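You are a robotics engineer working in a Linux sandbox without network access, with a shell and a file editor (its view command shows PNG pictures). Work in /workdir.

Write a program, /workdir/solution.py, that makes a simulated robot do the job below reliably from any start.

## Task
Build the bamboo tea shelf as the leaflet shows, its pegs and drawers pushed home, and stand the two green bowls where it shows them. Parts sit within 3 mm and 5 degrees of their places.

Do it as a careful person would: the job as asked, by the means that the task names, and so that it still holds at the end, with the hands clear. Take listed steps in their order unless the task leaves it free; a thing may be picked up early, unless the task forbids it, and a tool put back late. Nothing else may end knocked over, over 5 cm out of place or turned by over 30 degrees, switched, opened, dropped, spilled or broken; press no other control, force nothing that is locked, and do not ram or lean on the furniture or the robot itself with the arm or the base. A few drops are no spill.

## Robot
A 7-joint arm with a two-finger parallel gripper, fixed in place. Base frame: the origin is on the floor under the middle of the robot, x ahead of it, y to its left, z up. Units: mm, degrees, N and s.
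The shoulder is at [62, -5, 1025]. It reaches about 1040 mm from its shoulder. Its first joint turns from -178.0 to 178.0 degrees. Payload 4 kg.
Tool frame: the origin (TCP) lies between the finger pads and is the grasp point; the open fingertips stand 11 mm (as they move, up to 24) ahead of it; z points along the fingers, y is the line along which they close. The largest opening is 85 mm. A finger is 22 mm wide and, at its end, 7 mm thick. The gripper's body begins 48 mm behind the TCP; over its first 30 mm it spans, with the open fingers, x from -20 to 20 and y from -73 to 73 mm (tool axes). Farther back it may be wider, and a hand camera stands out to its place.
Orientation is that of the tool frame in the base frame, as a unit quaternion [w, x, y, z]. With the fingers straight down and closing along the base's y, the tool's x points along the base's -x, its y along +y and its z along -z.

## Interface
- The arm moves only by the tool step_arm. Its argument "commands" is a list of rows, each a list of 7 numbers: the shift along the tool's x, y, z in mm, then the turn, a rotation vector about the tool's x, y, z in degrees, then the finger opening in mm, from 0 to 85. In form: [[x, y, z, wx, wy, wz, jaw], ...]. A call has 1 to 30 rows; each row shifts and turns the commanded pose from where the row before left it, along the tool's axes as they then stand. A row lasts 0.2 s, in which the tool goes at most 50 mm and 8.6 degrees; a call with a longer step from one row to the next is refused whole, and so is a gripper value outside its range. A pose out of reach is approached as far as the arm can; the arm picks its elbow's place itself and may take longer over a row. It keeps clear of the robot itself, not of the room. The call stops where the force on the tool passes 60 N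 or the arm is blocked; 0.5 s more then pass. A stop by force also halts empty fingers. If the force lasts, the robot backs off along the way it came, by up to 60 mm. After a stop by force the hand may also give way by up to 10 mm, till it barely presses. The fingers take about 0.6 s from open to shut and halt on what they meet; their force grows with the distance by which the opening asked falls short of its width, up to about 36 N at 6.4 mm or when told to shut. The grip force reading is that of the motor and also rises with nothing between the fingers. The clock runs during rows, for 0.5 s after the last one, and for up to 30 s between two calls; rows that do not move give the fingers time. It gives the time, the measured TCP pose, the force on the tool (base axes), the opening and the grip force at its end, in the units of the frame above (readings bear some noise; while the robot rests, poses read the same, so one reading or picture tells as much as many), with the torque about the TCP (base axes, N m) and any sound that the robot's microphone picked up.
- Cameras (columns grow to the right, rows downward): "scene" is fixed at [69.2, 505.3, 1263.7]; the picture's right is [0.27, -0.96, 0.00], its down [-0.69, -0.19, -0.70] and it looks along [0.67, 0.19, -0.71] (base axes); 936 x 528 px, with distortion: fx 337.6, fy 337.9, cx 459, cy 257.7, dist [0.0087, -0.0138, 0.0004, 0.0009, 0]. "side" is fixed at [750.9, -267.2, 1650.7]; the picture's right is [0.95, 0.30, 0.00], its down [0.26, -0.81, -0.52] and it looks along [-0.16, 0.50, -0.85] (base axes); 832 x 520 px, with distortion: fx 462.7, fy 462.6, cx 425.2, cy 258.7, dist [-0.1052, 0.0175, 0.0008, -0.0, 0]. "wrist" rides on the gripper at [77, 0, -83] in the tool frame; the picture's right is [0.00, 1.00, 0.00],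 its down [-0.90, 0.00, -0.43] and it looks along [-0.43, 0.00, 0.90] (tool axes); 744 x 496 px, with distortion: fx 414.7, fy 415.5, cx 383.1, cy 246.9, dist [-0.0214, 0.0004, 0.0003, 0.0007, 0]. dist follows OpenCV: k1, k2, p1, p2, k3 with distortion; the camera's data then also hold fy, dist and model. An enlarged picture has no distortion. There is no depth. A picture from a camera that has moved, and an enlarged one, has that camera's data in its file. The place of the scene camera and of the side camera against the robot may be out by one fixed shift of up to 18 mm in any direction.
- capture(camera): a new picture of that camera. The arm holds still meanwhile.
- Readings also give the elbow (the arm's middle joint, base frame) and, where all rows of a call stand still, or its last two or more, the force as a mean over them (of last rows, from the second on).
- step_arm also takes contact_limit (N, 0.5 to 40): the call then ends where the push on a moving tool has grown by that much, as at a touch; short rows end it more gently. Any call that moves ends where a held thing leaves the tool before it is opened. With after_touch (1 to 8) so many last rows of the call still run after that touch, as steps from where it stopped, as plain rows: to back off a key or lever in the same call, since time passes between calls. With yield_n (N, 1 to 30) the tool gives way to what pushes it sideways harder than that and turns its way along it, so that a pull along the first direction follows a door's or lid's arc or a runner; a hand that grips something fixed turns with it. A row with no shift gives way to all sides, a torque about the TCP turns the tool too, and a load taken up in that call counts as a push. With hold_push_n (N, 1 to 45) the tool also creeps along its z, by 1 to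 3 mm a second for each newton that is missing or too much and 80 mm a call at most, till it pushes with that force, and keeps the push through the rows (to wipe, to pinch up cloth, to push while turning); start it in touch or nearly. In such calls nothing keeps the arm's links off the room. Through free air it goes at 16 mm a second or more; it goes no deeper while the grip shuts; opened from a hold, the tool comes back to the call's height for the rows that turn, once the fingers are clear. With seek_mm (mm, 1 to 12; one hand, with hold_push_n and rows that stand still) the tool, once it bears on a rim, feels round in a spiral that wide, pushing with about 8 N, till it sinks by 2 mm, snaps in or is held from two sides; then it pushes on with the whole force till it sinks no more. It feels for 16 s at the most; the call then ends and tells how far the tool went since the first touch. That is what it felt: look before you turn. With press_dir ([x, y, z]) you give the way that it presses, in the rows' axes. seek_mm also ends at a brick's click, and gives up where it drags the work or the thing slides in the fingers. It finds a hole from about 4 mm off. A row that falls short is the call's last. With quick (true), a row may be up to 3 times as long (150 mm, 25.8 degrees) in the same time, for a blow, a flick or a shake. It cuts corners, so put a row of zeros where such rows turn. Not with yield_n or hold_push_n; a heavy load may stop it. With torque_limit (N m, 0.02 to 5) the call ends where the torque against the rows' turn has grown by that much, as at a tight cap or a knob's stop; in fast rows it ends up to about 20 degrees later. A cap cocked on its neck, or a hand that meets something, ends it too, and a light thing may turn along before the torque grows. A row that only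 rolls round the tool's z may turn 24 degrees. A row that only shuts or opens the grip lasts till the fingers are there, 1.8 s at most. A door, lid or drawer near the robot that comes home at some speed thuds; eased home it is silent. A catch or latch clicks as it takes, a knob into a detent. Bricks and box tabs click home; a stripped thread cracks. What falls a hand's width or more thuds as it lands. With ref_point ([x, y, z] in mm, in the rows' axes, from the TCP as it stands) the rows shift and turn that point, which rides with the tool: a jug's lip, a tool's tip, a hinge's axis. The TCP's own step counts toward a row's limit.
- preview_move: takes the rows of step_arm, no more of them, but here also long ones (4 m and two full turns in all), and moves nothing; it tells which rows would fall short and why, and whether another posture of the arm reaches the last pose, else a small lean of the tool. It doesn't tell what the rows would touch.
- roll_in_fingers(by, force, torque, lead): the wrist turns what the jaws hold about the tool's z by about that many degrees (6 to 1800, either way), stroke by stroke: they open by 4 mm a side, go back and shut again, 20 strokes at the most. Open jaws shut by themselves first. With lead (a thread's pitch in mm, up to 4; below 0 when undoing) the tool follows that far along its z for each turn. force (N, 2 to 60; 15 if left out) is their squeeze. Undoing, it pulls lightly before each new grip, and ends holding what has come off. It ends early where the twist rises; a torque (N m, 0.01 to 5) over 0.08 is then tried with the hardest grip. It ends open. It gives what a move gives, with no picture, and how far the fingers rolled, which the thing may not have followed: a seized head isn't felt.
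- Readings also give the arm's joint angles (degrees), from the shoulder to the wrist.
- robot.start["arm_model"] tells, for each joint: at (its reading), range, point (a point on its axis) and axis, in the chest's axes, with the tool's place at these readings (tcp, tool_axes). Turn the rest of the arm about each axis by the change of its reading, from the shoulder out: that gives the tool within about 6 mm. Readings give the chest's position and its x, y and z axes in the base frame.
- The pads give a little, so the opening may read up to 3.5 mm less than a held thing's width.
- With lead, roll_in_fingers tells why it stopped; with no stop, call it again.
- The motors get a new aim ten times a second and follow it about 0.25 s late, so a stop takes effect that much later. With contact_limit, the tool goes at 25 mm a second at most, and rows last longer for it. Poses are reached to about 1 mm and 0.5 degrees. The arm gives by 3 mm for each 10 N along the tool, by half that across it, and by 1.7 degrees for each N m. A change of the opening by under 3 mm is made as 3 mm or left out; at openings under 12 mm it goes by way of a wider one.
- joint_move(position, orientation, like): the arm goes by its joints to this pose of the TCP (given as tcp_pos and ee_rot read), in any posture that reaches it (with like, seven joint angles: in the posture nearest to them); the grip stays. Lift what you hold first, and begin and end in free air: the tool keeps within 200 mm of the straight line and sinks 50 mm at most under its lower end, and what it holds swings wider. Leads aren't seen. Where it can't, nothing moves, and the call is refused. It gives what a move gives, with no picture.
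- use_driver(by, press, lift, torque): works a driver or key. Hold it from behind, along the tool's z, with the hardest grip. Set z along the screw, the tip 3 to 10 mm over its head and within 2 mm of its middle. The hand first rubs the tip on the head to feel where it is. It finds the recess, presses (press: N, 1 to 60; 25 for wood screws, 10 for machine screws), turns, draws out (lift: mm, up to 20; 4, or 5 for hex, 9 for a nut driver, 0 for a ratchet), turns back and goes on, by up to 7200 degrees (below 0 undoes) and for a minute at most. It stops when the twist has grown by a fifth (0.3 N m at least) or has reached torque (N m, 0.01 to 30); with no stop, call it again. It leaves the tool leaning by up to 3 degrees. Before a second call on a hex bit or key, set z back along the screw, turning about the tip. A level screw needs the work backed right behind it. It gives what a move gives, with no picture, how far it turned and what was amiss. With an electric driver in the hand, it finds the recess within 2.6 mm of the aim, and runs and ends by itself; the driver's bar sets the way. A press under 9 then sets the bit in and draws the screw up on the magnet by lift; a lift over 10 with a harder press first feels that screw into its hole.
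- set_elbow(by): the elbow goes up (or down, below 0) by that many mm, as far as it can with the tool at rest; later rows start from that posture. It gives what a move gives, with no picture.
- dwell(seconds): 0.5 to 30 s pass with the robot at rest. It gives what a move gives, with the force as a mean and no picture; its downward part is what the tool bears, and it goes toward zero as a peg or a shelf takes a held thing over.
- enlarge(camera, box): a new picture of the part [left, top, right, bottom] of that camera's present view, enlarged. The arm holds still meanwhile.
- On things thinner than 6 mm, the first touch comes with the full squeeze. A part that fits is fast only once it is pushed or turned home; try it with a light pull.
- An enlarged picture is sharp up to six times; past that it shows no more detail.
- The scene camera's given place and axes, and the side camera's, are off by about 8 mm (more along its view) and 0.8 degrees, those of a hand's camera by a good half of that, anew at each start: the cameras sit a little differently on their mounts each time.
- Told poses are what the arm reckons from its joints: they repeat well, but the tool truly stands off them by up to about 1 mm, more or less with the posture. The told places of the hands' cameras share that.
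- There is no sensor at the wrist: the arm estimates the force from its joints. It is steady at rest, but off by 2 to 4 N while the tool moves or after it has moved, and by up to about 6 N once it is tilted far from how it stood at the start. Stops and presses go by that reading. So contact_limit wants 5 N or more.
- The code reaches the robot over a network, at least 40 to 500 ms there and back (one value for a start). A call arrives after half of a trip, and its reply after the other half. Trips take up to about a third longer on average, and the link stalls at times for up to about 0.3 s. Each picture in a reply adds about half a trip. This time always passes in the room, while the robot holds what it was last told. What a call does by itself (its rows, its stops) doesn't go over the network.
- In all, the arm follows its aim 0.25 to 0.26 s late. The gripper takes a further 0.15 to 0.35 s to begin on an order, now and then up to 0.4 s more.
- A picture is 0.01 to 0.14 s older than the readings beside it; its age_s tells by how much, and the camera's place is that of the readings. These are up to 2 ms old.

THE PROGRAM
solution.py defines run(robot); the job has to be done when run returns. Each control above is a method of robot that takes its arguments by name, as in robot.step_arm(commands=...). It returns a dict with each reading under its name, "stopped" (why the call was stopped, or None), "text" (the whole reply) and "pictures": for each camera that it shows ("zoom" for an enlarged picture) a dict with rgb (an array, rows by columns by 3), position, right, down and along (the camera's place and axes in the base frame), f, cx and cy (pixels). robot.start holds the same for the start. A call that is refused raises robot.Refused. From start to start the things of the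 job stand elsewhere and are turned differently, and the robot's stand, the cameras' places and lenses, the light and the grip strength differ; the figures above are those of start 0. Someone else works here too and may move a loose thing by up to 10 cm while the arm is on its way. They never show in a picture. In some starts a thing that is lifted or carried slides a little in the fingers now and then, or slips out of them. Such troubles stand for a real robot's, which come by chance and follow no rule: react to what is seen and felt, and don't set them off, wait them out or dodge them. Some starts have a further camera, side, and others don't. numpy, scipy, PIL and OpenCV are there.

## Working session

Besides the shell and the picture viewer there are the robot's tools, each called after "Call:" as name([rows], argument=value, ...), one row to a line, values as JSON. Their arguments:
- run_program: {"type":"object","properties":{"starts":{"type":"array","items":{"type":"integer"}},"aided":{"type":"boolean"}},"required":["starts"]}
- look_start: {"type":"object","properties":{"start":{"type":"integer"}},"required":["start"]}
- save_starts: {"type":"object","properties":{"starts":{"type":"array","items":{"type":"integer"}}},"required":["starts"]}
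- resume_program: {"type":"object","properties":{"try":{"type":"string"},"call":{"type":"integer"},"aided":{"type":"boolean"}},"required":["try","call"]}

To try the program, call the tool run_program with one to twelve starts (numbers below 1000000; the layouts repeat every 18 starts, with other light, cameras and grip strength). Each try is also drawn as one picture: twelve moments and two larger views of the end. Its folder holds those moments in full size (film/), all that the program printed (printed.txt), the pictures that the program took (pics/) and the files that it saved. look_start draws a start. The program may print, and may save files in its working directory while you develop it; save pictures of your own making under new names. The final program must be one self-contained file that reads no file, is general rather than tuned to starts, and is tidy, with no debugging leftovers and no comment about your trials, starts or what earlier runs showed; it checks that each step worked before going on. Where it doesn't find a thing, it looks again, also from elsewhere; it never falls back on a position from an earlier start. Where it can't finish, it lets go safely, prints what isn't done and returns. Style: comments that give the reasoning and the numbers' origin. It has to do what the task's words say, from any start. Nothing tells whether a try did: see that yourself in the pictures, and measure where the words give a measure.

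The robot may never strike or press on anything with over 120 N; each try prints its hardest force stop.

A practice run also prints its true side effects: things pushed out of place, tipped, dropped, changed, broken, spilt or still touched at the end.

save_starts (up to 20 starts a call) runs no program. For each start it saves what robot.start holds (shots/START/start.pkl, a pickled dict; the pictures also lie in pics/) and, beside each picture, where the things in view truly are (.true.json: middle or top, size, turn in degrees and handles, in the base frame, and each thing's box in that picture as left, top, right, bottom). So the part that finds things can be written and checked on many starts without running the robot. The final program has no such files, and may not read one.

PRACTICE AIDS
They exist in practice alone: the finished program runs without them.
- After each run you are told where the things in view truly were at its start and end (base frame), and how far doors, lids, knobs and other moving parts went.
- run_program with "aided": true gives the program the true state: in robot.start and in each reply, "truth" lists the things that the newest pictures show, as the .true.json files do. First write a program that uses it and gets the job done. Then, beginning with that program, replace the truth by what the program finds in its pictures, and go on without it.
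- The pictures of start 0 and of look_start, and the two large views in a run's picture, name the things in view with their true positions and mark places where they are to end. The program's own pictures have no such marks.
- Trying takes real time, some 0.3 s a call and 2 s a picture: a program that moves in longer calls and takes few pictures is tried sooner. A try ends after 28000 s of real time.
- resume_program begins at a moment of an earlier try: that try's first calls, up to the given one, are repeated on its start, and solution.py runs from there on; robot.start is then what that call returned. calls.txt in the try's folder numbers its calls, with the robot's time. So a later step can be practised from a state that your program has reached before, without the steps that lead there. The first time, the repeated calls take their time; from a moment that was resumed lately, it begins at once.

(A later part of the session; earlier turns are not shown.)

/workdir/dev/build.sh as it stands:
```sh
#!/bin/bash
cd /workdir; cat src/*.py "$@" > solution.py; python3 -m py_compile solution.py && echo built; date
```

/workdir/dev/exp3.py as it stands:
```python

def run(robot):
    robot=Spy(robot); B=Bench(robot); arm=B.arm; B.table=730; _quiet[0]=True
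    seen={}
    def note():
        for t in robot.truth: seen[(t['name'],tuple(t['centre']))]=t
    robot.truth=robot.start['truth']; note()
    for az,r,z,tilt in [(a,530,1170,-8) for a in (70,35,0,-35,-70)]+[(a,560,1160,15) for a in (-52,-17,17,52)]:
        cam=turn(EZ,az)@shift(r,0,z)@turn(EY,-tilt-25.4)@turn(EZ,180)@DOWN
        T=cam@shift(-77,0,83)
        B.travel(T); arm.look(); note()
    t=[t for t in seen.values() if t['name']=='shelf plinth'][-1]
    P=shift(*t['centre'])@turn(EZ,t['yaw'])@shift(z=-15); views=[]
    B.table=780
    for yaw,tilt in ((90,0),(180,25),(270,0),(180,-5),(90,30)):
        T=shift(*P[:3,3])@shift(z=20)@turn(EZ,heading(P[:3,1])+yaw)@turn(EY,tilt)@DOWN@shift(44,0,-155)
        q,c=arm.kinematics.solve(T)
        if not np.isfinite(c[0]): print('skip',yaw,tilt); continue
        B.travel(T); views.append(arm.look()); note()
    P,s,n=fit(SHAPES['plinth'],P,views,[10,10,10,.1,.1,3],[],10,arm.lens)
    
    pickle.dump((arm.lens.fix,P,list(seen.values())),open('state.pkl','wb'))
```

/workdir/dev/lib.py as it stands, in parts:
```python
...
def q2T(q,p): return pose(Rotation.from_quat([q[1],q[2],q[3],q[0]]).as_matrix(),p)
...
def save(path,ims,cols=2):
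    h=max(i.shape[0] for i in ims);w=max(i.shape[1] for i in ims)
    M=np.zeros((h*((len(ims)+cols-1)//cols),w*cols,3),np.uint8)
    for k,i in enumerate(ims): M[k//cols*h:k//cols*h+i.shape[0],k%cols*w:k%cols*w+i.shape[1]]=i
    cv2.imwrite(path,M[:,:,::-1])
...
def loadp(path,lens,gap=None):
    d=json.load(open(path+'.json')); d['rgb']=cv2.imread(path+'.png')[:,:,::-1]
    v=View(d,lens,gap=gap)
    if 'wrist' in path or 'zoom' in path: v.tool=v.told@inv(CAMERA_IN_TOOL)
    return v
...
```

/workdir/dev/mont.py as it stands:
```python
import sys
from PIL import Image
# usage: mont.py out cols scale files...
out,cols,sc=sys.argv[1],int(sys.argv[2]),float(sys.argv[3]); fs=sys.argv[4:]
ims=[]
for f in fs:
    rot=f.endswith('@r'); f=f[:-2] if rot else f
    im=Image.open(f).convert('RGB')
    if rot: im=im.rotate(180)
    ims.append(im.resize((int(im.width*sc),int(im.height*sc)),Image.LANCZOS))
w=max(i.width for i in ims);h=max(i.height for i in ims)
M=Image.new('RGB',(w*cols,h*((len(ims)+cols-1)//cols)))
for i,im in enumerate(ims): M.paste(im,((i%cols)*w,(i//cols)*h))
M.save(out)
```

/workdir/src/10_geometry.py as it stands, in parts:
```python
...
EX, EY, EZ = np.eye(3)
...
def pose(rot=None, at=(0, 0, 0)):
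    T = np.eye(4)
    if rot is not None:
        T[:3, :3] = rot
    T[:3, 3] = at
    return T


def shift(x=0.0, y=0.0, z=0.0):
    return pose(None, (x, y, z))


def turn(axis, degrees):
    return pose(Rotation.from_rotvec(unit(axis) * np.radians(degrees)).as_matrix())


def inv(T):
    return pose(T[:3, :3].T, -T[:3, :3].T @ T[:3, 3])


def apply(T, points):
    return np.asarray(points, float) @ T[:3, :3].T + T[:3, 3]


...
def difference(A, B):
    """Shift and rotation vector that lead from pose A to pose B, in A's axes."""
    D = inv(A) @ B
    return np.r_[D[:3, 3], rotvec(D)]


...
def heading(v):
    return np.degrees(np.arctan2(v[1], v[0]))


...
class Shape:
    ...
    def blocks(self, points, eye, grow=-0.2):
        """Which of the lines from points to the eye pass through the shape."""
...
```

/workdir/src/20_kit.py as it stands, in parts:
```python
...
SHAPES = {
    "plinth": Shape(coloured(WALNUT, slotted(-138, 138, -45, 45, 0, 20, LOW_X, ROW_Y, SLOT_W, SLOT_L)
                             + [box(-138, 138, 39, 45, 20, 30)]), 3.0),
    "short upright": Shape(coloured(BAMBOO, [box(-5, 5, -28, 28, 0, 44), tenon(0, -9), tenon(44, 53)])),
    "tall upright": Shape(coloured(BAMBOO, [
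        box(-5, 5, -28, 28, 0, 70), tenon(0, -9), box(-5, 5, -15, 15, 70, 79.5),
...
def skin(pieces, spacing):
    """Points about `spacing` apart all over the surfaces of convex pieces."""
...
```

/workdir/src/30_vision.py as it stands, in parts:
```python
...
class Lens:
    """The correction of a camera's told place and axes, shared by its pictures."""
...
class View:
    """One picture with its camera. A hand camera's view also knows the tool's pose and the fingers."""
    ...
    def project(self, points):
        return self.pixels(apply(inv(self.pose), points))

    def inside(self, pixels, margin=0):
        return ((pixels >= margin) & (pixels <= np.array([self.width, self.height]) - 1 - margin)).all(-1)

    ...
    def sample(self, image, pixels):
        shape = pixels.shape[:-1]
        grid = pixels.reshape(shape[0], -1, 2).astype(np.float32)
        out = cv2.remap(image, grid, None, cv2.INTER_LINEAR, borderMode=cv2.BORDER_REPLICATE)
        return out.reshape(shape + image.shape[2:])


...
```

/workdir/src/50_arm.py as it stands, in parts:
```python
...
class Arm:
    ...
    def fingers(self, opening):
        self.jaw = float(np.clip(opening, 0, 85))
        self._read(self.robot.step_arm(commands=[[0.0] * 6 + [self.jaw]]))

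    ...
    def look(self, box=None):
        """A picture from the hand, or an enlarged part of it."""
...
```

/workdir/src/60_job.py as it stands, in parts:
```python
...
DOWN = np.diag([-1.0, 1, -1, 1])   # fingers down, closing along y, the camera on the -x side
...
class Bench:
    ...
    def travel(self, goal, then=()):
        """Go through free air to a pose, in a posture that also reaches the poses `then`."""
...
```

View /tmp/a.png

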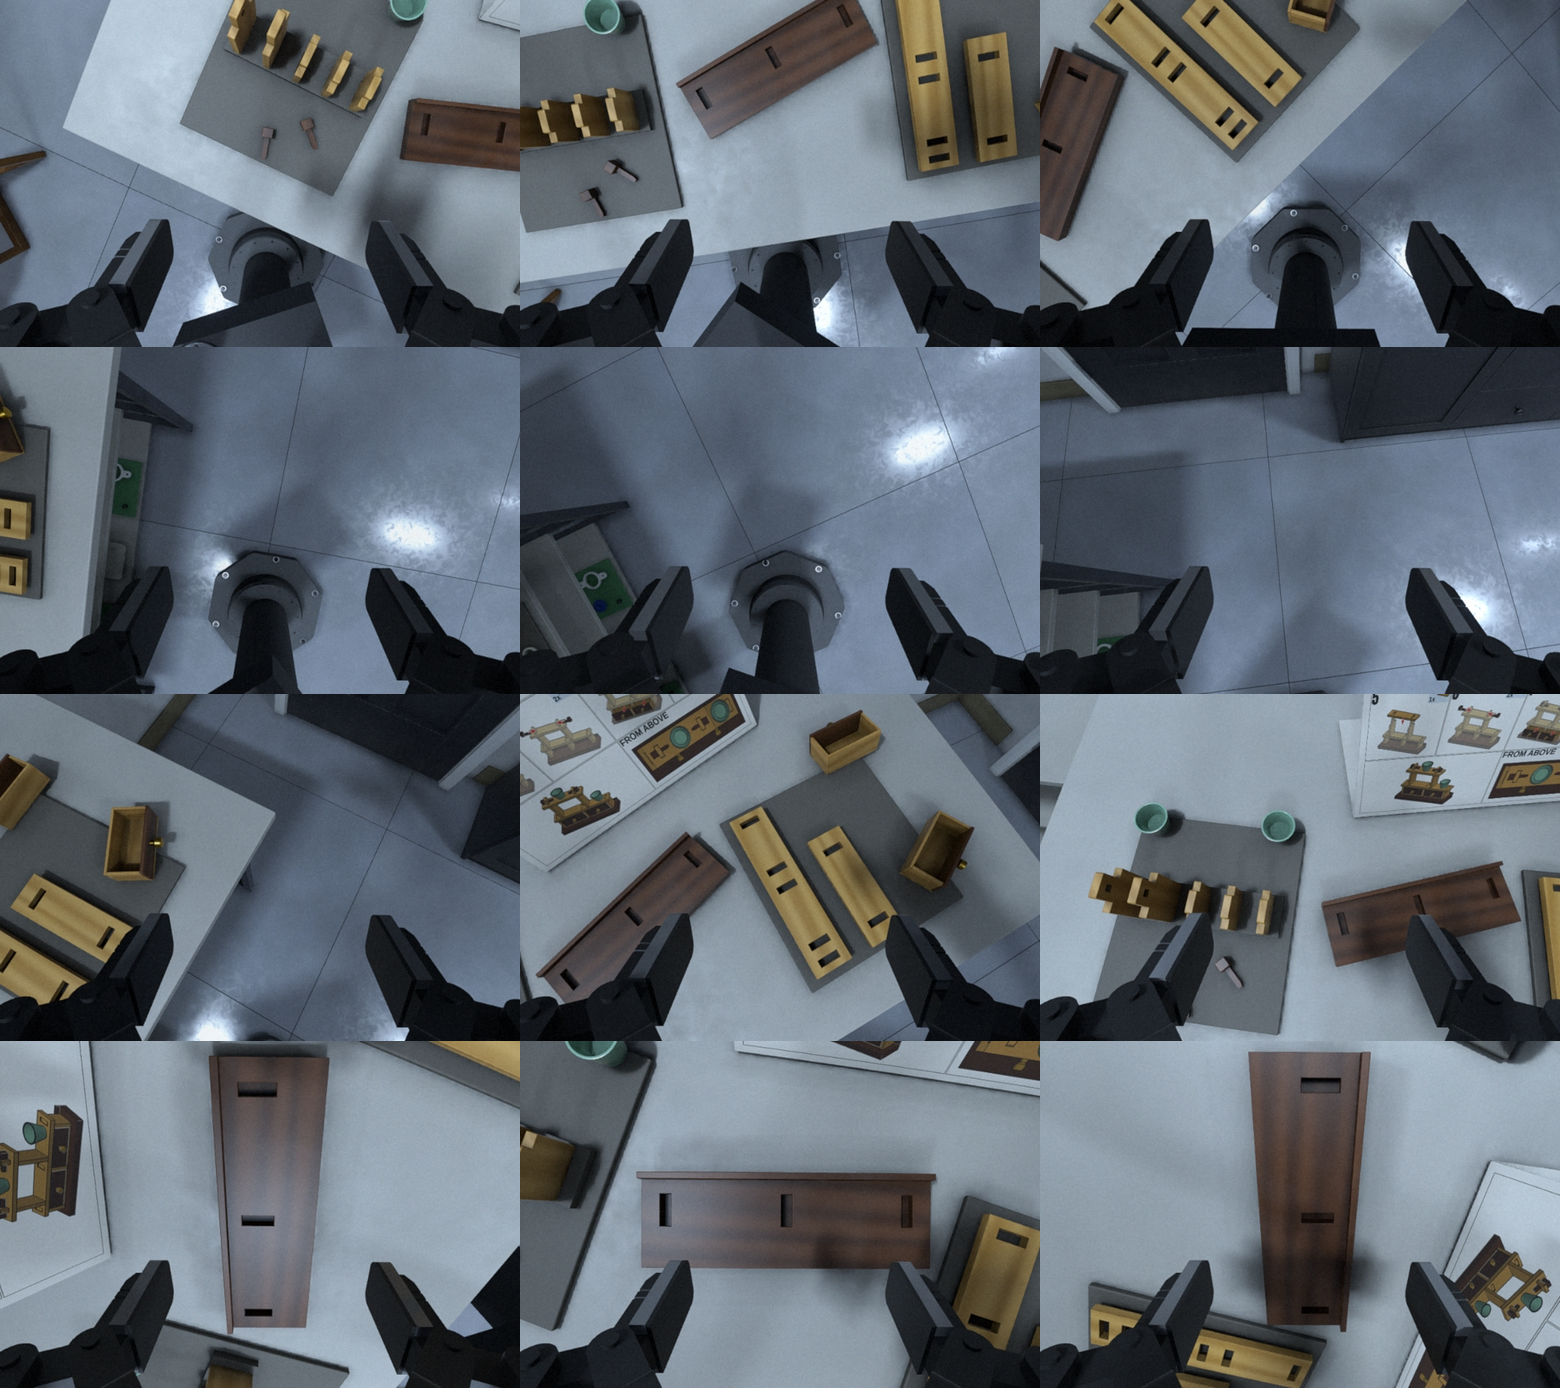

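```bash
cd /workdir && python3 - <<'EOF'
p='/workdir/dev/exp3.py'; s=open(p).read()
a=s.index("    for az,r,z,tilt in"); b=s.index("    t=[t for t in seen")
s=s[:a]+'''    def over(az,r):
        B.travel(turn(EZ,az)@shift(r,0,1190)@turn(EY,-25.4)@turn(EZ,180)@DOWN@shift(-77,0,83)); arm.look(); note()
    for az in (-15,15): over(az,540)
    a0=heading([t for t in seen.values() if t['name']=='shelf plinth'][-1]['centre'])
    for az,r in ((15,540),(45,540),(40,710),(13,710),(-13,710),(-40,710),(-45,540),(-15,540)): over(a0+az,r)
'''+s[b:]
open(p,'w').write(s)
EOF
dev/build.sh dev/debug.py dev/exp3.py
```

```text
built
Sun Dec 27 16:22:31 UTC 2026
```

Call:
run_program(starts=[0,2,4,6,7,8,13,16,17], aided=true)

```text
start 0: the program ran to its end; ended at 79 s after 45 calls; force stops 0; side effects: none; picture: runs/012_start0/film.png
truly, at the start (base frame, mm): shelf plinth middle [503.0, 373.0, 745.0], turned -25.0 degrees; short upright middle [260.0, 571.0, 770.0], turned -45.0 degrees; short upright middle [293.0, 539.0, 770.0], turned -45.0 degrees; short upright middle [325.0, 506.0, 770.0], turned -45.0 degrees; tall upright middle [195.0, 636.0, 793.0], turned -45.0 degrees; tall upright middle [228.0, 604.0, 793.0], turned -45.0 degrees; long shelf board middle [612.0, 185.0, 751.0], turned 47.0 degrees; short shelf board middle [646.0, 93.0, 751.0], turned 47.0 degrees; locking peg middle [172.0, 483.0, 746.0], turned -119.0 degrees; small tea drawer middle [727.0, -20.0, 759.0], turned -15.0 degrees; locking peg middle [239.0, 473.0, 746.0], turned -88.0 degrees; small tea drawer middle [881.0, 172.0, 754.0], turned 137.0 degrees; celadon tea bowl middle [272.0, 726.0, 754.0], turned -55.0 degrees; celadon tea bowl middle [415.0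, 599.0, 754.0], turned 121.0 degrees; second shelf parts board middle [680.0, 123.0, 738.0], turned -43.0 degrees
truly, at the end (base frame, mm): shelf plinth middle [503.0, 373.0, 745.0], turned -25.0 degrees; short upright middle [260.0, 571.0, 770.0], turned -45.0 degrees; short upright middle [293.0, 539.0, 770.0], turned -45.0 degrees; short upright middle [325.0, 506.0, 770.0], turned -45.0 degrees; tall upright middle [195.0, 636.0, 793.0], turned -45.0 degrees; tall upright middle [228.0, 604.0, 793.0], turned -45.0 degrees; long shelf board middle [612.0, 185.0, 751.0], turned 47.0 degrees; short shelf board middle [646.0, 93.0, 751.0], turned 47.0 degrees; locking peg middle [172.0, 483.0, 746.0], turned -119.0 degrees; small tea drawer middle [727.0, -20.0, 759.0], turned -15.0 degrees; locking peg middle [239.0, 473.0, 746.0], turned -88.0 degrees; small tea drawer middle [881.0, 172.0, 754.0], turned 137.0 degrees; celadon tea bowl middle [272.0, 726.0, 754.0], turned -55.0 degrees; celadon tea bowl middle [415.0, 599.0, 754.0], turned 121.0 degrees; shelf leaflet middle [756.0, 519.0, 863.0], turned -32.0 degrees; first shelf parts board middle [253.0, 564.0, 739.0], turned -45.0 degrees

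start 2: the program ran to its end; ended at 68 s after 46 calls; force stops 0; side effects: none; picture: runs/012_start2/film.png
truly, at the start (base frame, mm): shelf plinth middle [467.0, -209.0, 745.0], turned -100.0 degrees; short upright middle [438.0, 120.0, 770.0], turned -90.0 degrees; short upright middle [438.0, 74.0, 770.0], turned -90.0 degrees; short upright middle [438.0, 28.0, 770.0], turned -90.0 degrees; tall upright middle [438.0, 212.0, 793.0], turned -90.0 degrees; tall upright middle [438.0, 166.0, 793.0], turned -90.0 degrees; long shelf board middle [432.0, -416.0, 751.0], turned -1.0 degrees; short shelf board middle [385.0, -503.0, 751.0], turned -1.0 degrees; locking peg middle [324.0, 129.0, 746.0], turned -5.0 degrees; small tea drawer middle [293.0, -633.0, 759.0], turned -115.0 degrees; locking peg middle [293.0, 10.0, 746.0], turned 102.0 degrees; small tea drawer middle [665.0, -563.0, 751.0], turned -139.0 degrees; celadon tea bowl middle [665.0, 177.0, 746.0], turned -80.0 degrees; celadon tea bowl middle [595.0, -30.0, 746.0], turned 118.0 degrees; first shelf parts board middle [428.0, 120.0, 739.0], turned -90.0 degrees; shelf leaflet middle [759.0, -182.0, 863.0], turned -85.0 degrees
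truly, at the end (base frame, mm): shelf plinth middle [467.0, -209.0, 745.0], turned -100.0 degrees; short upright middle [438.0, 120.0, 770.0], turned -90.0 degrees; short upright middle [438.0, 74.0, 770.0], turned -90.0 degrees; short upright middle [438.0, 28.0, 770.0], turned -90.0 degrees; tall upright middle [438.0, 212.0, 793.0], turned -90.0 degrees; tall upright middle [438.0, 166.0, 793.0], turned -90.0 degrees; long shelf board middle [432.0, -416.0, 751.0], turned -1.0 degrees; short shelf board middle [385.0, -503.0, 751.0], turned -1.0 degrees; locking peg middle [324.0, 129.0, 746.0], turned -5.0 degrees; small tea drawer middle [293.0, -633.0, 759.0], turned -115.0 degrees; locking peg middle [293.0, 10.0, 746.0], turned 102.0 degrees; small tea drawer middle [665.0, -563.0, 751.0], turned -139.0 degrees; celadon tea bowl middle [665.0, 177.0, 746.0], turned -80.0 degrees; celadon tea bowl middle [595.0, -30.0, 746.0], turned 118.0 degrees; shelf leaflet middle [759.0, -182.0, 863.0], turned -85.0 degrees; first shelf parts board middle [428.0, 120.0, 739.0], turned -90.0 degrees

start 4: the program ran to its end; ended at 57 s after 45 calls; force stops 0; side effects: none; picture: runs/012_start4/film.png
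truly, at the start (base frame, mm): shelf plinth middle [462.0, -124.0, 745.0], turned -58.0 degrees; short upright middle [438.0, 170.0, 770.0], turned -90.0 degrees; short upright middle [438.0, 124.0, 770.0], turned -90.0 degrees; short upright middle [438.0, 78.0, 770.0], turned -90.0 degrees; tall upright middle [438.0, 262.0, 793.0], turned -90.0 degrees; tall upright middle [438.0, 216.0, 793.0], turned -90.0 degrees; long shelf board middle [392.0, -361.0, 751.0], turned 5.0 degrees; short shelf board middle [356.0, -452.0, 751.0], turned 5.0 degrees; locking peg middle [378.0, 182.0, 746.0], turned -112.0 degrees; small tea drawer middle [317.0, -555.0, 759.0], turned 108.0 degrees; locking peg middle [291.0, -22.0, 738.0], turned 122.0 degrees; small tea drawer middle [567.0, -538.0, 758.0], turned 71.0 degrees; celadon tea bowl middle [669.0, 246.0, 746.0], turned 33.0 degrees; celadon tea bowl middle [525.0, 81.0, 754.0], turned -105.0 degrees; second shelf parts board middle [401.0, -452.0, 738.0], turned -85.0 degrees
truly, at the end (base frame, mm): shelf plinth middle [462.0, -124.0, 745.0], turned -58.0 degrees; short upright middle [438.0, 170.0, 770.0], turned -90.0 degrees; short upright middle [438.0, 124.0, 770.0], turned -90.0 degrees; short upright middle [438.0, 78.0, 770.0], turned -90.0 degrees; tall upright middle [438.0, 262.0, 793.0], turned -90.0 degrees; tall upright middle [438.0, 216.0, 793.0], turned -90.0 degrees; long shelf board middle [392.0, -361.0, 751.0], turned 5.0 degrees; short shelf board middle [356.0, -452.0, 751.0], turned 5.0 degrees; locking peg middle [378.0, 182.0, 746.0], turned -112.0 degrees; small tea drawer middle [317.0, -555.0, 759.0], turned 108.0 degrees; locking peg middle [291.0, -22.0, 738.0], turned 122.0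 degrees; small tea drawer middle [567.0, -538.0, 758.0], turned 71.0 degrees; celadon tea bowl middle [669.0, 246.0, 746.0], turned 33.0 degrees; celadon tea bowl middle [525.0, 81.0, 754.0], turned -105.0 degrees; first shelf parts board middle [428.0, 170.0, 739.0], turned -90.0 degrees; shelf leaflet middle [762.0, -59.0, 863.0], turned -80.0 degrees

start 6: the program ran to its end; ended at 66 s after 44 calls; force stops 0; side effects: none; picture: runs/012_start6/film.png
truly, at the start (base frame, mm): shelf plinth middle [532.0, 415.0, 745.0], turned -40.0 degrees; short upright middle [296.0, 607.0, 770.0], turned -45.0 degrees; short upright middle [328.0, 574.0, 770.0], turned -45.0 degrees; short upright middle [361.0, 542.0, 770.0], turned -45.0 degrees; tall upright middle [231.0, 672.0, 793.0], turned -45.0 degrees; tall upright middle [263.0, 639.0, 793.0], turned -45.0 degrees; long shelf board middle [636.0, 208.0, 751.0], turned 48.0 degrees; short shelf board middle [671.0, 115.0, 751.0], turned 48.0 degrees; locking peg middle [175.0, 526.0, 746.0], turned 158.0 degrees; small tea drawer middle [725.0, -10.0, 759.0], turned -10.0 degrees; locking peg middle [378.0, 434.0, 738.0], turned 105.0 degrees; small tea drawer middle [851.0, 262.0, 756.0], turned -100.0 degrees; celadon tea bowl middle [307.0, 737.0, 754.0], turned -77.0 degrees; celadon tea bowl middle [439.0, 695.0, 746.0], turned 123.0 degrees; first shelf parts board middle [289.0, 600.0, 739.0], turned -45.0 degrees
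truly, at the end (base frame, mm): shelf plinth middle [532.0, 415.0, 745.0], turned -40.0 degrees; short upright middle [296.0, 607.0, 770.0], turned -45.0 degrees; short upright middle [328.0, 574.0, 770.0], turned -45.0 degrees; short upright middle [361.0, 542.0, 770.0], turned -45.0 degrees; tall upright middle [231.0, 672.0, 793.0], turned -45.0 degrees; tall upright middle [263.0, 639.0, 793.0], turned -45.0 degrees; long shelf board middle [636.0, 208.0, 751.0], turned 48.0 degrees; short shelf board middle [671.0, 115.0, 751.0], turned 48.0 degrees; locking peg middle [175.0, 526.0, 746.0], turned 158.0 degrees; small tea drawer middle [725.0, -10.0, 759.0], turned -10.0 degrees; locking peg middle [378.0, 434.0, 738.0], turned 105.0 degrees; small tea drawer middle [851.0, 262.0, 756.0], turned -100.0 degrees; celadon tea bowl middle [307.0, 737.0, 754.0], turned -77.0 degrees; celadon tea bowl middle [439.0, 695.0, 746.0], turned 123.0 degrees; first shelf parts board middle [289.0, 600.0, 739.0], turned -45.0 degrees; shelf leaflet middle [717.0, 669.0, 863.0], turned -54.0 degrees
skip 180 -5

start 7: the program ran to its end; ended at 70 s after 45 calls; force stops 0; side effects: none; picture: runs/012_start7/film.png
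truly, at the start (base frame, mm): shelf plinth middle [510.0, -244.0, 745.0], turned -90.0 degrees; short upright middle [488.0, 70.0, 770.0], turned -90.0 degrees; short upright middle [488.0, 24.0, 770.0], turned -90.0 degrees; short upright middle [488.0, -22.0, 770.0], turned -90.0 degrees; tall upright middle [488.0, 162.0, 793.0], turned -90.0 degrees; tall upright middle [488.0, 116.0, 793.0], turned -90.0 degrees; long shelf board middle [437.0, -464.0, 751.0], turned 5.0 degrees; short shelf board middle [400.0, -555.0, 751.0], turned 5.0 degrees; locking peg middle [345.0, 121.0, 746.0], turned -104.0 degrees; small tea drawer middle [343.0, -680.0, 759.0], turned 1.0 degrees; locking peg middle [367.0, -106.0, 738.0], turned -169.0 degrees; small tea drawer middle [614.0, -632.0, 757.0], turned 78.0 degrees; celadon tea bowl middle [621.0, 91.0, 754.0], turned -96.0 degrees; celadon tea bowl middle [654.0, -18.0, 746.0], turned 32.0 degrees; second shelf parts board middle [446.0, -555.0, 738.0], turned -85.0 degrees
truly, at the end (base frame, mm): shelf plinth middle [510.0, -244.0, 745.0], turned -90.0 degrees; short upright middle [488.0, 70.0, 770.0], turned -90.0 degrees; short upright middle [488.0, 24.0, 770.0], turned -90.0 degrees; short upright middle [488.0, -22.0, 770.0], turned -90.0 degrees; tall upright middle [488.0, 162.0, 793.0], turned -90.0 degrees; tall upright middle [488.0, 116.0, 793.0], turned -90.0 degrees; long shelf board middle [437.0, -464.0, 751.0], turned 5.0 degrees; short shelf board middle [400.0, -555.0, 751.0], turned 5.0 degrees; locking peg middle [345.0, 121.0, 746.0], turned -104.0 degrees; small tea drawer middle [343.0, -680.0, 759.0], turned 1.0 degrees; locking peg middle [367.0, -106.0, 738.0], turned -169.0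 degrees; small tea drawer middle [614.0, -632.0, 757.0], turned 78.0 degrees; celadon tea bowl middle [621.0, 91.0, 754.0], turned -96.0 degrees; celadon tea bowl middle [654.0, -18.0, 746.0], turned 32.0 degrees; first shelf parts board middle [478.0, 70.0, 739.0], turned -90.0 degrees; shelf leaflet middle [825.0, -290.0, 863.0], turned -88.0 degrees

start 8: the program ran to its end; ended at 61 s after 45 calls; force stops 0; side effects: none; picture: runs/012_start8/film.png
truly, at the start (base frame, mm): shelf plinth middle [516.0, 343.0, 745.0], turned -42.0 degrees; short upright middle [296.0, 536.0, 770.0], turned -45.0 degrees; short upright middle [328.0, 503.0, 770.0], turned -45.0 degrees; short upright middle [361.0, 471.0, 770.0], turned -45.0 degrees; tall upright middle [231.0, 601.0, 793.0], turned -45.0 degrees; tall upright middle [263.0, 568.0, 793.0], turned -45.0 degrees; long shelf board middle [679.0, 128.0, 751.0], turned 53.0 degrees; short shelf board middle [722.0, 39.0, 751.0], turned 53.0 degrees; locking peg middle [211.0, 477.0, 746.0], turned 138.0 degrees; small tea drawer middle [764.0, -51.0, 759.0], turned 61.0 degrees; locking peg middle [383.0, 321.0, 738.0], turned -73.0 degrees; small tea drawer middle [897.0, 103.0, 759.0], turned 26.0 degrees; celadon tea bowl middle [440.0, 739.0, 746.0], turned 58.0 degrees; celadon tea bowl middle [473.0, 667.0, 746.0], turned 125.0 degrees
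truly, at the end (base frame, mm): shelf plinth middle [516.0, 343.0, 745.0], turned -42.0 degrees; short upright middle [296.0, 536.0, 770.0], turned -45.0 degrees; short upright middle [328.0, 503.0, 770.0], turned -45.0 degrees; short upright middle [361.0, 471.0, 770.0], turned -45.0 degrees; tall upright middle [231.0, 601.0, 793.0], turned -45.0 degrees; tall upright middle [263.0, 568.0, 793.0], turned -45.0 degrees; long shelf board middle [679.0, 128.0, 751.0], turned 53.0 degrees; short shelf board middle [722.0, 39.0, 751.0], turned 53.0 degrees; locking peg middle [211.0, 477.0, 746.0], turned 138.0 degrees; small tea drawer middle [764.0, -51.0, 759.0], turned 61.0 degrees; locking peg middle [383.0, 321.0, 738.0], turned -73.0 degrees; small tea drawer middle [897.0, 103.0, 759.0], turned 26.0 degrees; celadon tea bowl middle [440.0, 739.0, 746.0], turned 58.0 degrees; celadon tea bowl middle [473.0, 667.0, 746.0], turned 125.0 degrees; first shelf parts board middle [289.0, 529.0, 739.0], turned -45.0 degrees; shelf leaflet middle [743.0, 533.0, 863.0], turned -55.0 degrees

start 13: the program ran to its end; ended at 64 s after 46 calls; force stops 0; side effects: none; picture: runs/012_start13/film.png
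truly, at the start (base frame, mm): shelf plinth middle [462.0, -223.0, 745.0], turned -76.0 degrees; short upright middle [438.0, 70.0, 770.0], turned -90.0 degrees; short upright middle [438.0, 24.0, 770.0], turned -90.0 degrees; short upright middle [438.0, -22.0, 770.0], turned -90.0 degrees; tall upright middle [438.0, 162.0, 793.0], turned -90.0 degrees; tall upright middle [438.0, 116.0, 793.0], turned -90.0 degrees; long shelf board middle [384.0, -457.0, 751.0], turned 6.0 degrees; short shelf board middle [348.0, -549.0, 751.0], turned 6.0 degrees; locking peg middle [291.0, 123.0, 746.0], turned -132.0 degrees; small tea drawer middle [338.0, -691.0, 759.0], turned 43.0 degrees; locking peg middle [293.0, -119.0, 738.0], turned 109.0 degrees; small tea drawer middle [559.0, -663.0, 758.0], turned 53.0 degrees; celadon tea bowl middle [702.0, 88.0, 746.0], turned 142.0 degrees; celadon tea bowl middle [583.0, 32.0, 751.0], turned 101.0 degrees; first shelf parts board middle [428.0, 70.0, 739.0], turned -90.0 degrees
truly, at the end (base frame, mm): shelf plinth middle [462.0, -223.0, 745.0], turned -76.0 degrees; short upright middle [438.0, 70.0, 770.0], turned -90.0 degrees; short upright middle [438.0, 24.0, 770.0], turned -90.0 degrees; short upright middle [438.0, -22.0, 770.0], turned -90.0 degrees; tall upright middle [438.0, 162.0, 793.0], turned -90.0 degrees; tall upright middle [438.0, 116.0, 793.0], turned -90.0 degrees; long shelf board middle [384.0, -457.0, 751.0], turned 6.0 degrees; short shelf board middle [348.0, -549.0, 751.0], turned 6.0 degrees; locking peg middle [291.0, 123.0, 746.0], turned -132.0 degrees; small tea drawer middle [338.0, -691.0, 759.0], turned 43.0 degrees; locking peg middle [293.0, -119.0, 738.0], turned 109.0 degrees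; small tea drawer middle [559.0, -663.0, 758.0], turned 53.0 degrees; celadon tea bowl middle [702.0, 88.0, 746.0], turned 142.0 degrees; celadon tea bowl middle [583.0, 32.0, 751.0], turned 101.0 degrees; shelf leaflet middle [730.0, -267.0, 863.0], turned -97.0 degrees; first shelf parts board middle [428.0, 70.0, 739.0], turned -90.0 degrees

start 16: the program ran to its end; ended at 73 s after 46 calls; force stops 0; side effects: none; picture: runs/012_start16/film.png
truly, at the start (base frame, mm): shelf plinth middle [467.0, -57.0, 745.0], turned -89.0 degrees; short upright middle [438.0, 270.0, 770.0], turned -90.0 degrees; short upright middle [438.0, 224.0, 770.0], turned -90.0 degrees; short upright middle [438.0, 178.0, 770.0], turned -90.0 degrees; tall upright middle [438.0, 362.0, 793.0], turned -90.0 degrees; tall upright middle [438.0, 316.0, 793.0], turned -90.0 degrees; long shelf board middle [438.0, -260.0, 751.0], turned -2.0 degrees; short shelf board middle [391.0, -347.0, 751.0], turned -2.0 degrees; locking peg middle [287.0, 322.0, 746.0], turned 107.0 degrees; small tea drawer middle [393.0, -476.0, 759.0], turned 155.0 degrees; locking peg middle [288.0, 110.0, 738.0], turned -141.0 degrees; small tea drawer middle [565.0, -370.0, 759.0], turned -126.0 degrees; celadon tea bowl middle [583.0, 307.0, 751.0], turned 37.0 degrees; celadon tea bowl middle [635.0, 182.0, 746.0], turned 6.0 degrees; first shelf parts board middle [428.0, 270.0, 739.0], turned -90.0 degrees
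truly, at the end (base frame, mm): shelf plinth middle [467.0, -57.0, 745.0], turned -89.0 degrees; short upright middle [438.0, 270.0, 770.0], turned -90.0 degrees; short upright middle [438.0, 224.0, 770.0], turned -90.0 degrees; short upright middle [438.0, 178.0, 770.0], turned -90.0 degrees; tall upright middle [438.0, 362.0, 793.0], turned -90.0 degrees; tall upright middle [438.0, 316.0, 793.0], turned -90.0 degrees; long shelf board middle [438.0, -260.0, 751.0], turned -2.0 degrees; short shelf board middle [391.0, -347.0, 751.0], turned -2.0 degrees; locking peg middle [287.0, 322.0, 746.0], turned 107.0 degrees; small tea drawer middle [393.0, -476.0, 759.0], turned 155.0 degrees; locking peg middle [288.0, 110.0, 738.0], turned -141.0 degrees; small tea drawer middle [565.0, -370.0, 759.0], turned -126.0 degrees; celadon tea bowl middle [583.0, 307.0, 751.0], turned 37.0 degrees; celadon tea bowl middle [635.0, 182.0, 746.0], turned 6.0 degrees; shelf leaflet middle [776.0, -86.0, 863.0], turned -99.0 degrees; first shelf parts board middle [428.0, 270.0, 739.0], turned -90.0 degrees

start 17: the program ran to its end; ended at 66 s after 46 calls; force stops 0; side effects: none; picture: runs/012_start17/film.png
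truly, at the start (base frame, mm): shelf plinth middle [456.0, 409.0, 745.0], turned -38.0 degrees; short upright middle [225.0, 607.0, 770.0], turned -45.0 degrees; short upright middle [257.0, 574.0, 770.0], turned -45.0 degrees; short upright middle [290.0, 542.0, 770.0], turned -45.0 degrees; tall upright middle [160.0, 672.0, 793.0], turned -45.0 degrees; tall upright middle [192.0, 639.0, 793.0], turned -45.0 degrees; long shelf board middle [588.0, 230.0, 751.0], turned 45.0 degrees; short shelf board middle [618.0, 136.0, 751.0], turned 45.0 degrees; locking peg middle [125.0, 557.0, 746.0], turned 104.0 degrees; small tea drawer middle [738.0, 38.0, 757.0], turned 62.0 degrees; locking peg middle [155.0, 475.0, 746.0], turned 48.0 degrees; small tea drawer middle [815.0, 260.0, 756.0], turned -147.0 degrees; celadon tea bowl middle [264.0, 731.0, 754.0], turned -9.0 degrees; celadon tea bowl middle [380.0, 719.0, 746.0], turned 149.0 degrees; first shelf parts board middle [218.0, 600.0, 739.0], turned -45.0 degrees
truly, at the end (base frame, mm): shelf plinth middle [456.0, 409.0, 745.0], turned -38.0 degrees; short upright middle [225.0, 607.0, 770.0], turned -45.0 degrees; short upright middle [257.0, 574.0, 770.0], turned -45.0 degrees; short upright middle [290.0, 542.0, 770.0], turned -45.0 degrees; tall upright middle [160.0, 672.0, 793.0], turned -45.0 degrees; tall upright middle [192.0, 639.0, 793.0], turned -45.0 degrees; long shelf board middle [588.0, 230.0, 751.0], turned 45.0 degrees; short shelf board middle [618.0, 136.0, 751.0], turned 45.0 degrees; locking peg middle [125.0, 557.0, 746.0], turned 104.0 degrees; small tea drawer middle [738.0, 38.0, 757.0], turned 62.0 degrees; locking peg middle [155.0, 475.0, 746.0], turned 48.0 degrees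; small tea drawer middle [815.0, 260.0, 756.0], turned -147.0 degrees; celadon tea bowl middle [264.0, 731.0, 754.0], turned -9.0 degrees; celadon tea bowl middle [380.0, 719.0, 746.0], turned 149.0 degrees; shelf leaflet middle [683.0, 540.0, 863.0], turned -39.0 degrees; first shelf parts board middle [218.0, 600.0, 739.0], turned -45.0 degrees
```

```bash
cd /workdir; python3 dev/mont.py /tmp/a.png 3 0.7 $(for s in 0 2 4 6 7 8 13 16 17; do ls runs/012_start$s/pics/*wrist.png | sed -n 7p; done)
```

```text
(no output)
```

View /tmp/a.png

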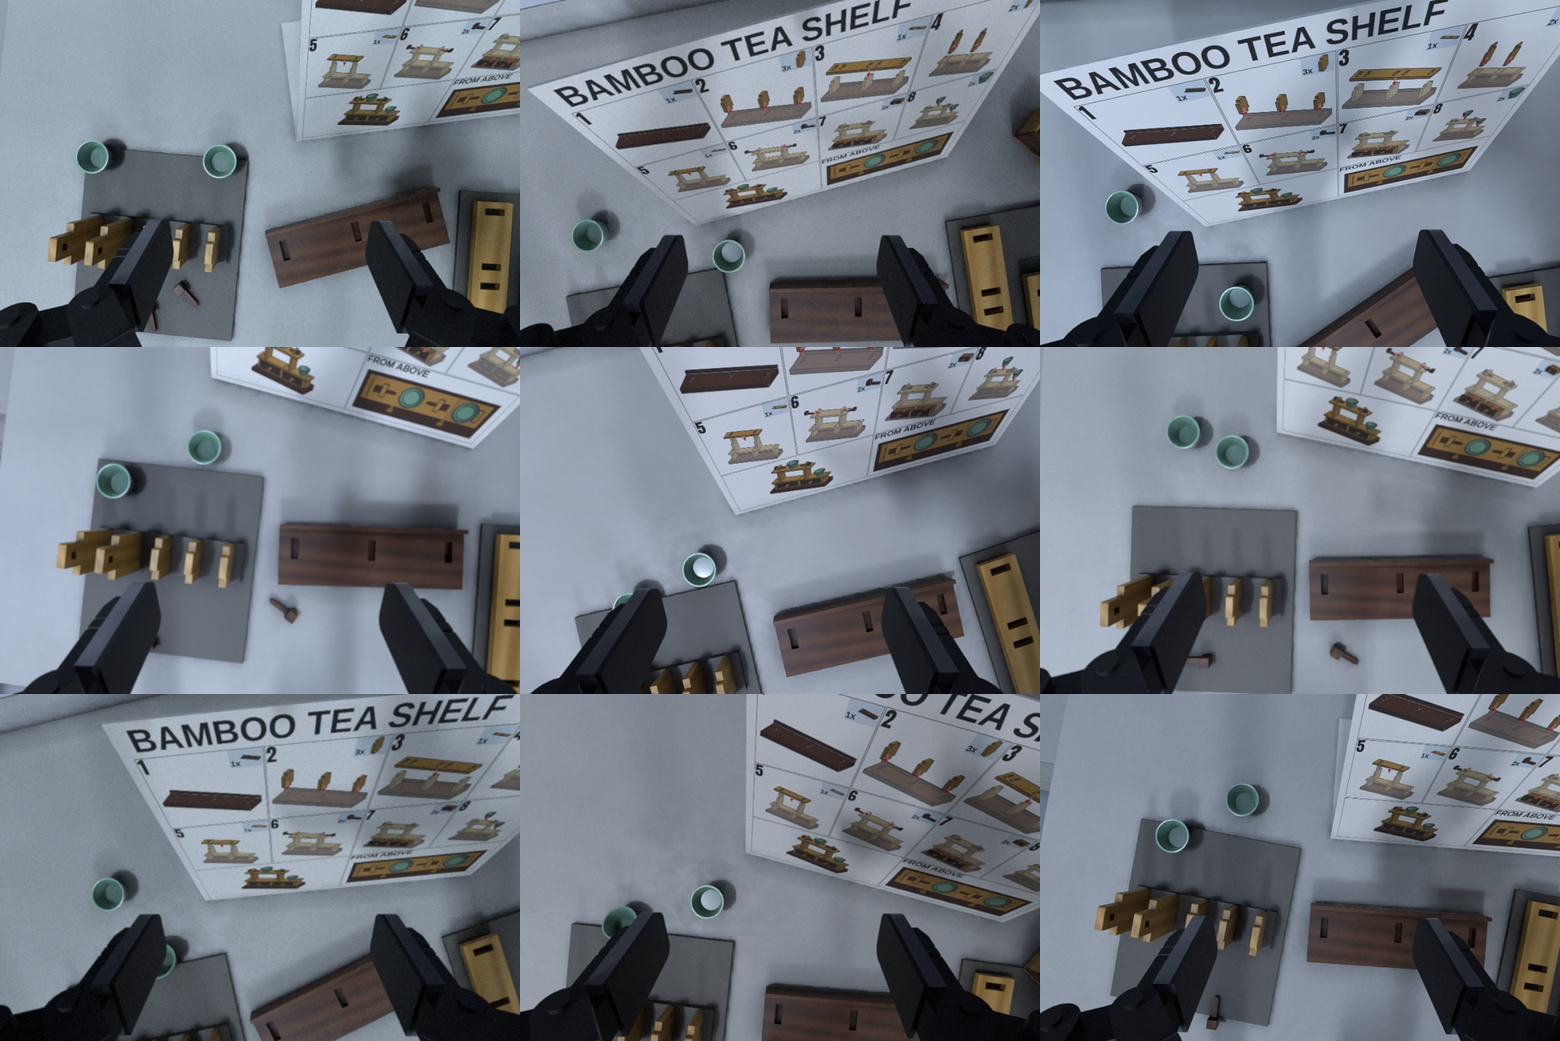

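```bash
cd /workdir && cat > /tmp/t.py <<'EOF'
exec(open('/workdir/dev/lib.py').read())
for s in range(18):
    st=pickle.load(open(f'/workdir/shots/{s}/start.pkl','rb'))
    v=View(st['pictures']['wrist'],Lens()); T=q2T(st['ee_rot'],st['tcp_pos']); C=inv(T)@v.told
    print(s,C[:3,3],C[:3,2],C[:3,0],v.f,v.centre,v.rgb.shape,st['tcp_pos'],st['chest position'],list(st['pictures']))
EOF
python3 /tmp/t.py | cut -c1-220
```

```text
0 [ 77.37   0.1  -83.35] [-0.43 -0.    0.9 ] [-0.  1.  0.] [414.7 415.5] [383.1 246.9] (496, 744, 3) [489.8, -40.7, 1081.9] [-0.2, 0.1, 1024.8] ['scene', 'wrist', 'side']
1 [ 77.1    0.28 -83.6 ] [-0.43  0.    0.9 ] [ 0.  1. -0.] [414.7 415.5] [383.1 246.9] (496, 744, 3) [460.9, -288.7, 1019.6] [-0.0, 0.1, 1024.7] ['scene', 'wrist', 'side']
2 [ 77.    0.2 -83.7] [-0.43  0.    0.9 ] [ 0.  1. -0.] [414.7 415.5] [383.1 246.9] (496, 744, 3) [527.9, 11.0, 1041.4] [-0.2, -0.2, 1024.7] ['scene', 'wrist', 'side']
3 [ 77.13   0.15 -83.65] [-0.43 -0.    0.9 ] [-0.  1. -0.] [414.7 415.5] [383.1 246.9] (496, 744, 3) [443.2, 4.1, 1070.6] [-0.2, -0.1, 1024.9] ['scene', 'wrist', 'side']
4 [ 76.8    0.32 -83.7 ] [-0.43 -0.    0.9 ] [-0.  1.  0.] [414.7 415.5] [383.1 246.9] (496, 744, 3) [257.5, -392.9, 1056.7] [0.2, -0.1, 1024.9] ['scene', 'wrist', 'side']
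5 [ 76.7    0.07 -83.7 ] [-0.43  0.    0.9 ] [ 0.  1. -0.] [414.7 415.5] [383.1 246.9] (496, 744, 3) [119.3, -413.5, 997.8] [0.1, -0.1, 1024.9] ['scene', 'wrist', 'side']
6 [ 77.2   0.  -83.3] [-0.43  0.    0.9 ] [0. 1. 0.] [414.7 415.5] [383.1 246.9] (496, 744, 3) [313.5, 336.6, 998.0] [-0.1, 0.1, 1024.8] ['scene', 'wrist', 'side']
7 [ 76.83   0.65 -83.55] [-0.43 -0.    0.9 ] [-0.  1.  0.] [414.7 415.5] [383.1 246.9] (496, 744, 3) [249.6, -386.1, 1063.3] [-0.0, -0.3, 1024.8] ['scene', 'wrist', 'side']
8 [ 77.   -0.5 -83.4] [-0.43  0.    0.9 ] [-0.  1. -0.] [414.7 415.5] [383.1 246.9] (496, 744, 3) [465.2, -104.2, 1068.4] [0.1, 0.1, 1024.7] ['scene', 'wrist', 'side']
9 [ 77.2    0.67 -83.8 ] [-0.43 -0.    0.9 ] [-0.  1.  0.] [414.7 415.5] [383.1 246.9] (496, 744, 3) [455.8, 190.3, 1048.8] [0.1, 0.1, 1024.7] ['scene', 'wrist', 'side']
10 [ 76.6   0.6 -83.8] [-0.43 -0.    0.9 ] [0. 1. 0.] [414.7 415.5] [383.1 246.9] (496, 744, 3) [481.8, 193.8, 1050.4] [0.0, -0.0, 1024.8] ['scene', 'wrist', 'side']
11 [ 77.2   0.3 -83.6] [-0.43 -0.    0.9 ] [0. 1. 0.] [414.7 415.5] [383.1 246.9] (496, 744, 3) [518.0, -164.9, 1033.7] [0.0, -0.0, 1024.9] ['scene', 'wrist', 'side']
12 [ 76.97   0.08 -83.55] [-0.43  0.    0.9 ] [0. 1. 0.] [414.7 415.5] [383.1 246.9] (496, 744, 3) [281.4, -357.8, 982.4] [-0.2, -0.1, 1024.8] ['scene', 'wrist', 'side']
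13 [ 76.4    0.15 -83.4 ] [-0.43  0.    0.9 ] [ 0.  1. -0.] [414.7 415.5] [383.1 246.9] (496, 744, 3) [456.5, 54.2, 1026.1] [0.1, -0.1, 1024.9] ['scene', 'wrist', 'side']
14 [ 76.7   0.3 -83.6] [-0.43  0.    0.9 ] [ 0.  1. -0.] [414.7 415.5] [383.1 246.9] (496, 744, 3) [449.3, 71.1, 1054.9] [0.1, -0.1, 1025.0] ['scene', 'wrist', 'side']
15 [ 76.4    0.41 -83.7 ] [-0.43 -0.    0.9 ] [0. 1. 0.] [414.7 415.5] [383.1 246.9] (496, 744, 3) [253.1, 412.3, 998.8] [-0.1, 0.0, 1024.9] ['scene', 'wrist', 'side']
16 [ 77.3  -0.2 -83.4] [-0.43  0.    0.9 ] [ 0.  1. -0.] [414.7 415.5] [383.1 246.9] (496, 744, 3) [459.3, 198.3, 999.0] [0.1, 0.1, 1024.7] ['scene', 'wrist', 'side']
17 [ 76.5  -0.4 -84. ] [-0.43  0.    0.9 ] [-0.  1. -0.] [414.7 415.5] [383.1 246.9] (496, 744, 3) [253.9, 383.4, 1072.7] [-0.0, 0.0, 1024.7] ['scene', 'wrist', 'side']
```

```bash
cd /workdir && cat >> dev/lib.py <<'EOF'
import os
KIND={'shelf plinth':'plinth','short upright':'short upright','tall upright':'tall upright','long shelf board':'long board','short shelf board':'short board','locking peg':'peg','small tea drawer':'drawer','celadon tea bowl':'bowl'}
def survey(s,run='012',fixed=True):
    D=f'/workdir/runs/{run}_start{s}/'
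    fix,P,truth=pickle.load(open(D+'state.pkl','rb')); L=Lens()
    if fixed: L.fix=fix
    W=sorted(f[:-4] for f in os.listdir(D+'pics') if f.endswith('wrist.png'))
    return [loadp(D+'pics/'+w,L,85) for w in W],P,truth
def true_things(truth):
    return [(KIND[t['name']],shift(*t['centre'])@turn(EZ,t['yaw'])@shift(*-SHAPES[KIND[t['name']]].middle),t['tilt']) for t in truth if t['name'] in KIND]
STARTS=[0,2,4,6,7,8,13,16,17]
EOF
cat > /tmp/t.py <<'EOF'
exec(open('/workdir/dev/lib.py').read())
ims=[]
plot=np.full((600,900,3),255,np.uint8)
for s in STARTS:
    V,P,truth=survey(s); print(s,difference(np.eye(4),V[0].lens.fix),np.round(P[2,3],1),[np.round(np.median(np.log(v.smooth[::4,::4]+4).reshape(-1,3)@np.array([[1,0,-1],[-.5,1,-.5]]).T,0),2).tolist() for v in V[3:11:2]])
    for v in V[3:11]:
        L=np.log(v.smooth+6); ch=np.stack([L[...,0]-L[...,2],L[...,1]-(L[...,0]+L[...,2])/2],-1)
        br=v.smooth.mean(2); ch-=np.median(ch[br>np.median(br)],0)
        for k,T,tilt in true_things(truth):
            sh=SHAPES[k]; pts=apply(T,skin(sh.pieces,6)*0.8+0.2*sh.middle) if k!='peg' else apply(T,[[-7,0,10],[10,0,5],[20,0,5]])
            pts=pts[~v.fingers.blocks(apply(inv(v.tool),pts),apply(inv(v.tool),v.pose[:3,3]),3)]
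            px=v.project(pts); px=px[v.inside(px)]
            if len(px)==0: continue
            px=px[np.random.permutation(len(px))[:40]]
            c=v.sample(ch,px[:,None])[:,0]
            col={'plinth':(120,40,20),'peg':(255,0,0),'bowl':(0,200,0),'drawer':(255,0,255)}.get(k,(230,170,0))
            for a,b in c: cv2.circle(plot,(int(200+a*400),int(400-b*800)),1,col,-1)
        for a,b in ch[::40,::40].reshape(-1,2): cv2.circle(plot,(int(200+a*400),int(400-b*800)),0,(0,0,255),-1)
for a in np.arange(-.4,1.7,.2): cv2.line(plot,(int(200+a*400),0),(int(200+a*400),600),(200,200,200)); cv2.putText(plot,f'{a:.1f}',(int(200+a*400),590),0,.4,(0,0,0))
for b in np.arange(-.2,.5,.1): cv2.line(plot,(0,int(400-b*800)),(900,int(400-b*800)),(200,200,200)); cv2.putText(plot,f'{b:.1f}',(0,int(400-b*800)),0,.4,(0,0,0))
save('/tmp/a.png',[plot],1)
EOF
python3 /tmp/t.py | cut -c1-220
```

```text
0 [-1.17  1.73 -8.11  0.04  0.29 -0.55] 730.5 [[-0.16, 0.01], [-0.17, 0.01], [-0.16, 0.01], [-0.26, -0.0]]
2 [ 2.37 -5.37 -9.94 -0.02  0.24 -0.1 ] 730.6 [[-0.13, -0.01], [-0.14, -0.01], [-0.13, -0.01], [-0.2, -0.02]]
4 [-0.53  0.45  4.99 -0.12  0.64 -0.04] 731.4 [[-0.19, -0.01], [-0.21, -0.01], [-0.19, -0.01], [-0.2, -0.02]]
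6 [-1.29 -0.15  7.8   0.38 -0.09 -1.28] 730.7 [[-0.18, -0.01], [-0.19, -0.02], [-0.16, -0.01], [-0.24, -0.03]]
7 [ 7.07 -3.37  5.91  0.15 -0.15  1.03] 731.2 [[-0.16, -0.02], [-0.16, -0.02], [-0.15, -0.02], [-0.26, -0.04]]
8 [-0.72  1.69  0.6   0.33 -0.08 -1.06] 730.9 [[-0.14, -0.01], [-0.15, -0.01], [-0.13, -0.01], [-0.24, -0.02]]
13 [ 1.77  2.62  0.08  0.19 -0.53  0.39] 730.5 [[-0.14, 0.0], [-0.16, 0.0], [-0.13, 0.0], [-0.22, -0.01]]
16 [ 5.83  2.5   2.05 -0.46  0.15 -0.23] 730.6 [[-0.11, -0.01], [-0.12, -0.01], [-0.11, -0.01], [-0.12, -0.02]]
17 [-3.14  0.02 -5.23 -0.31  0.06 -0.61] 731.0 [[-0.16, -0.01], [-0.17, -0.01], [-0.14, -0.01], [-0.22, -0.02]]
```

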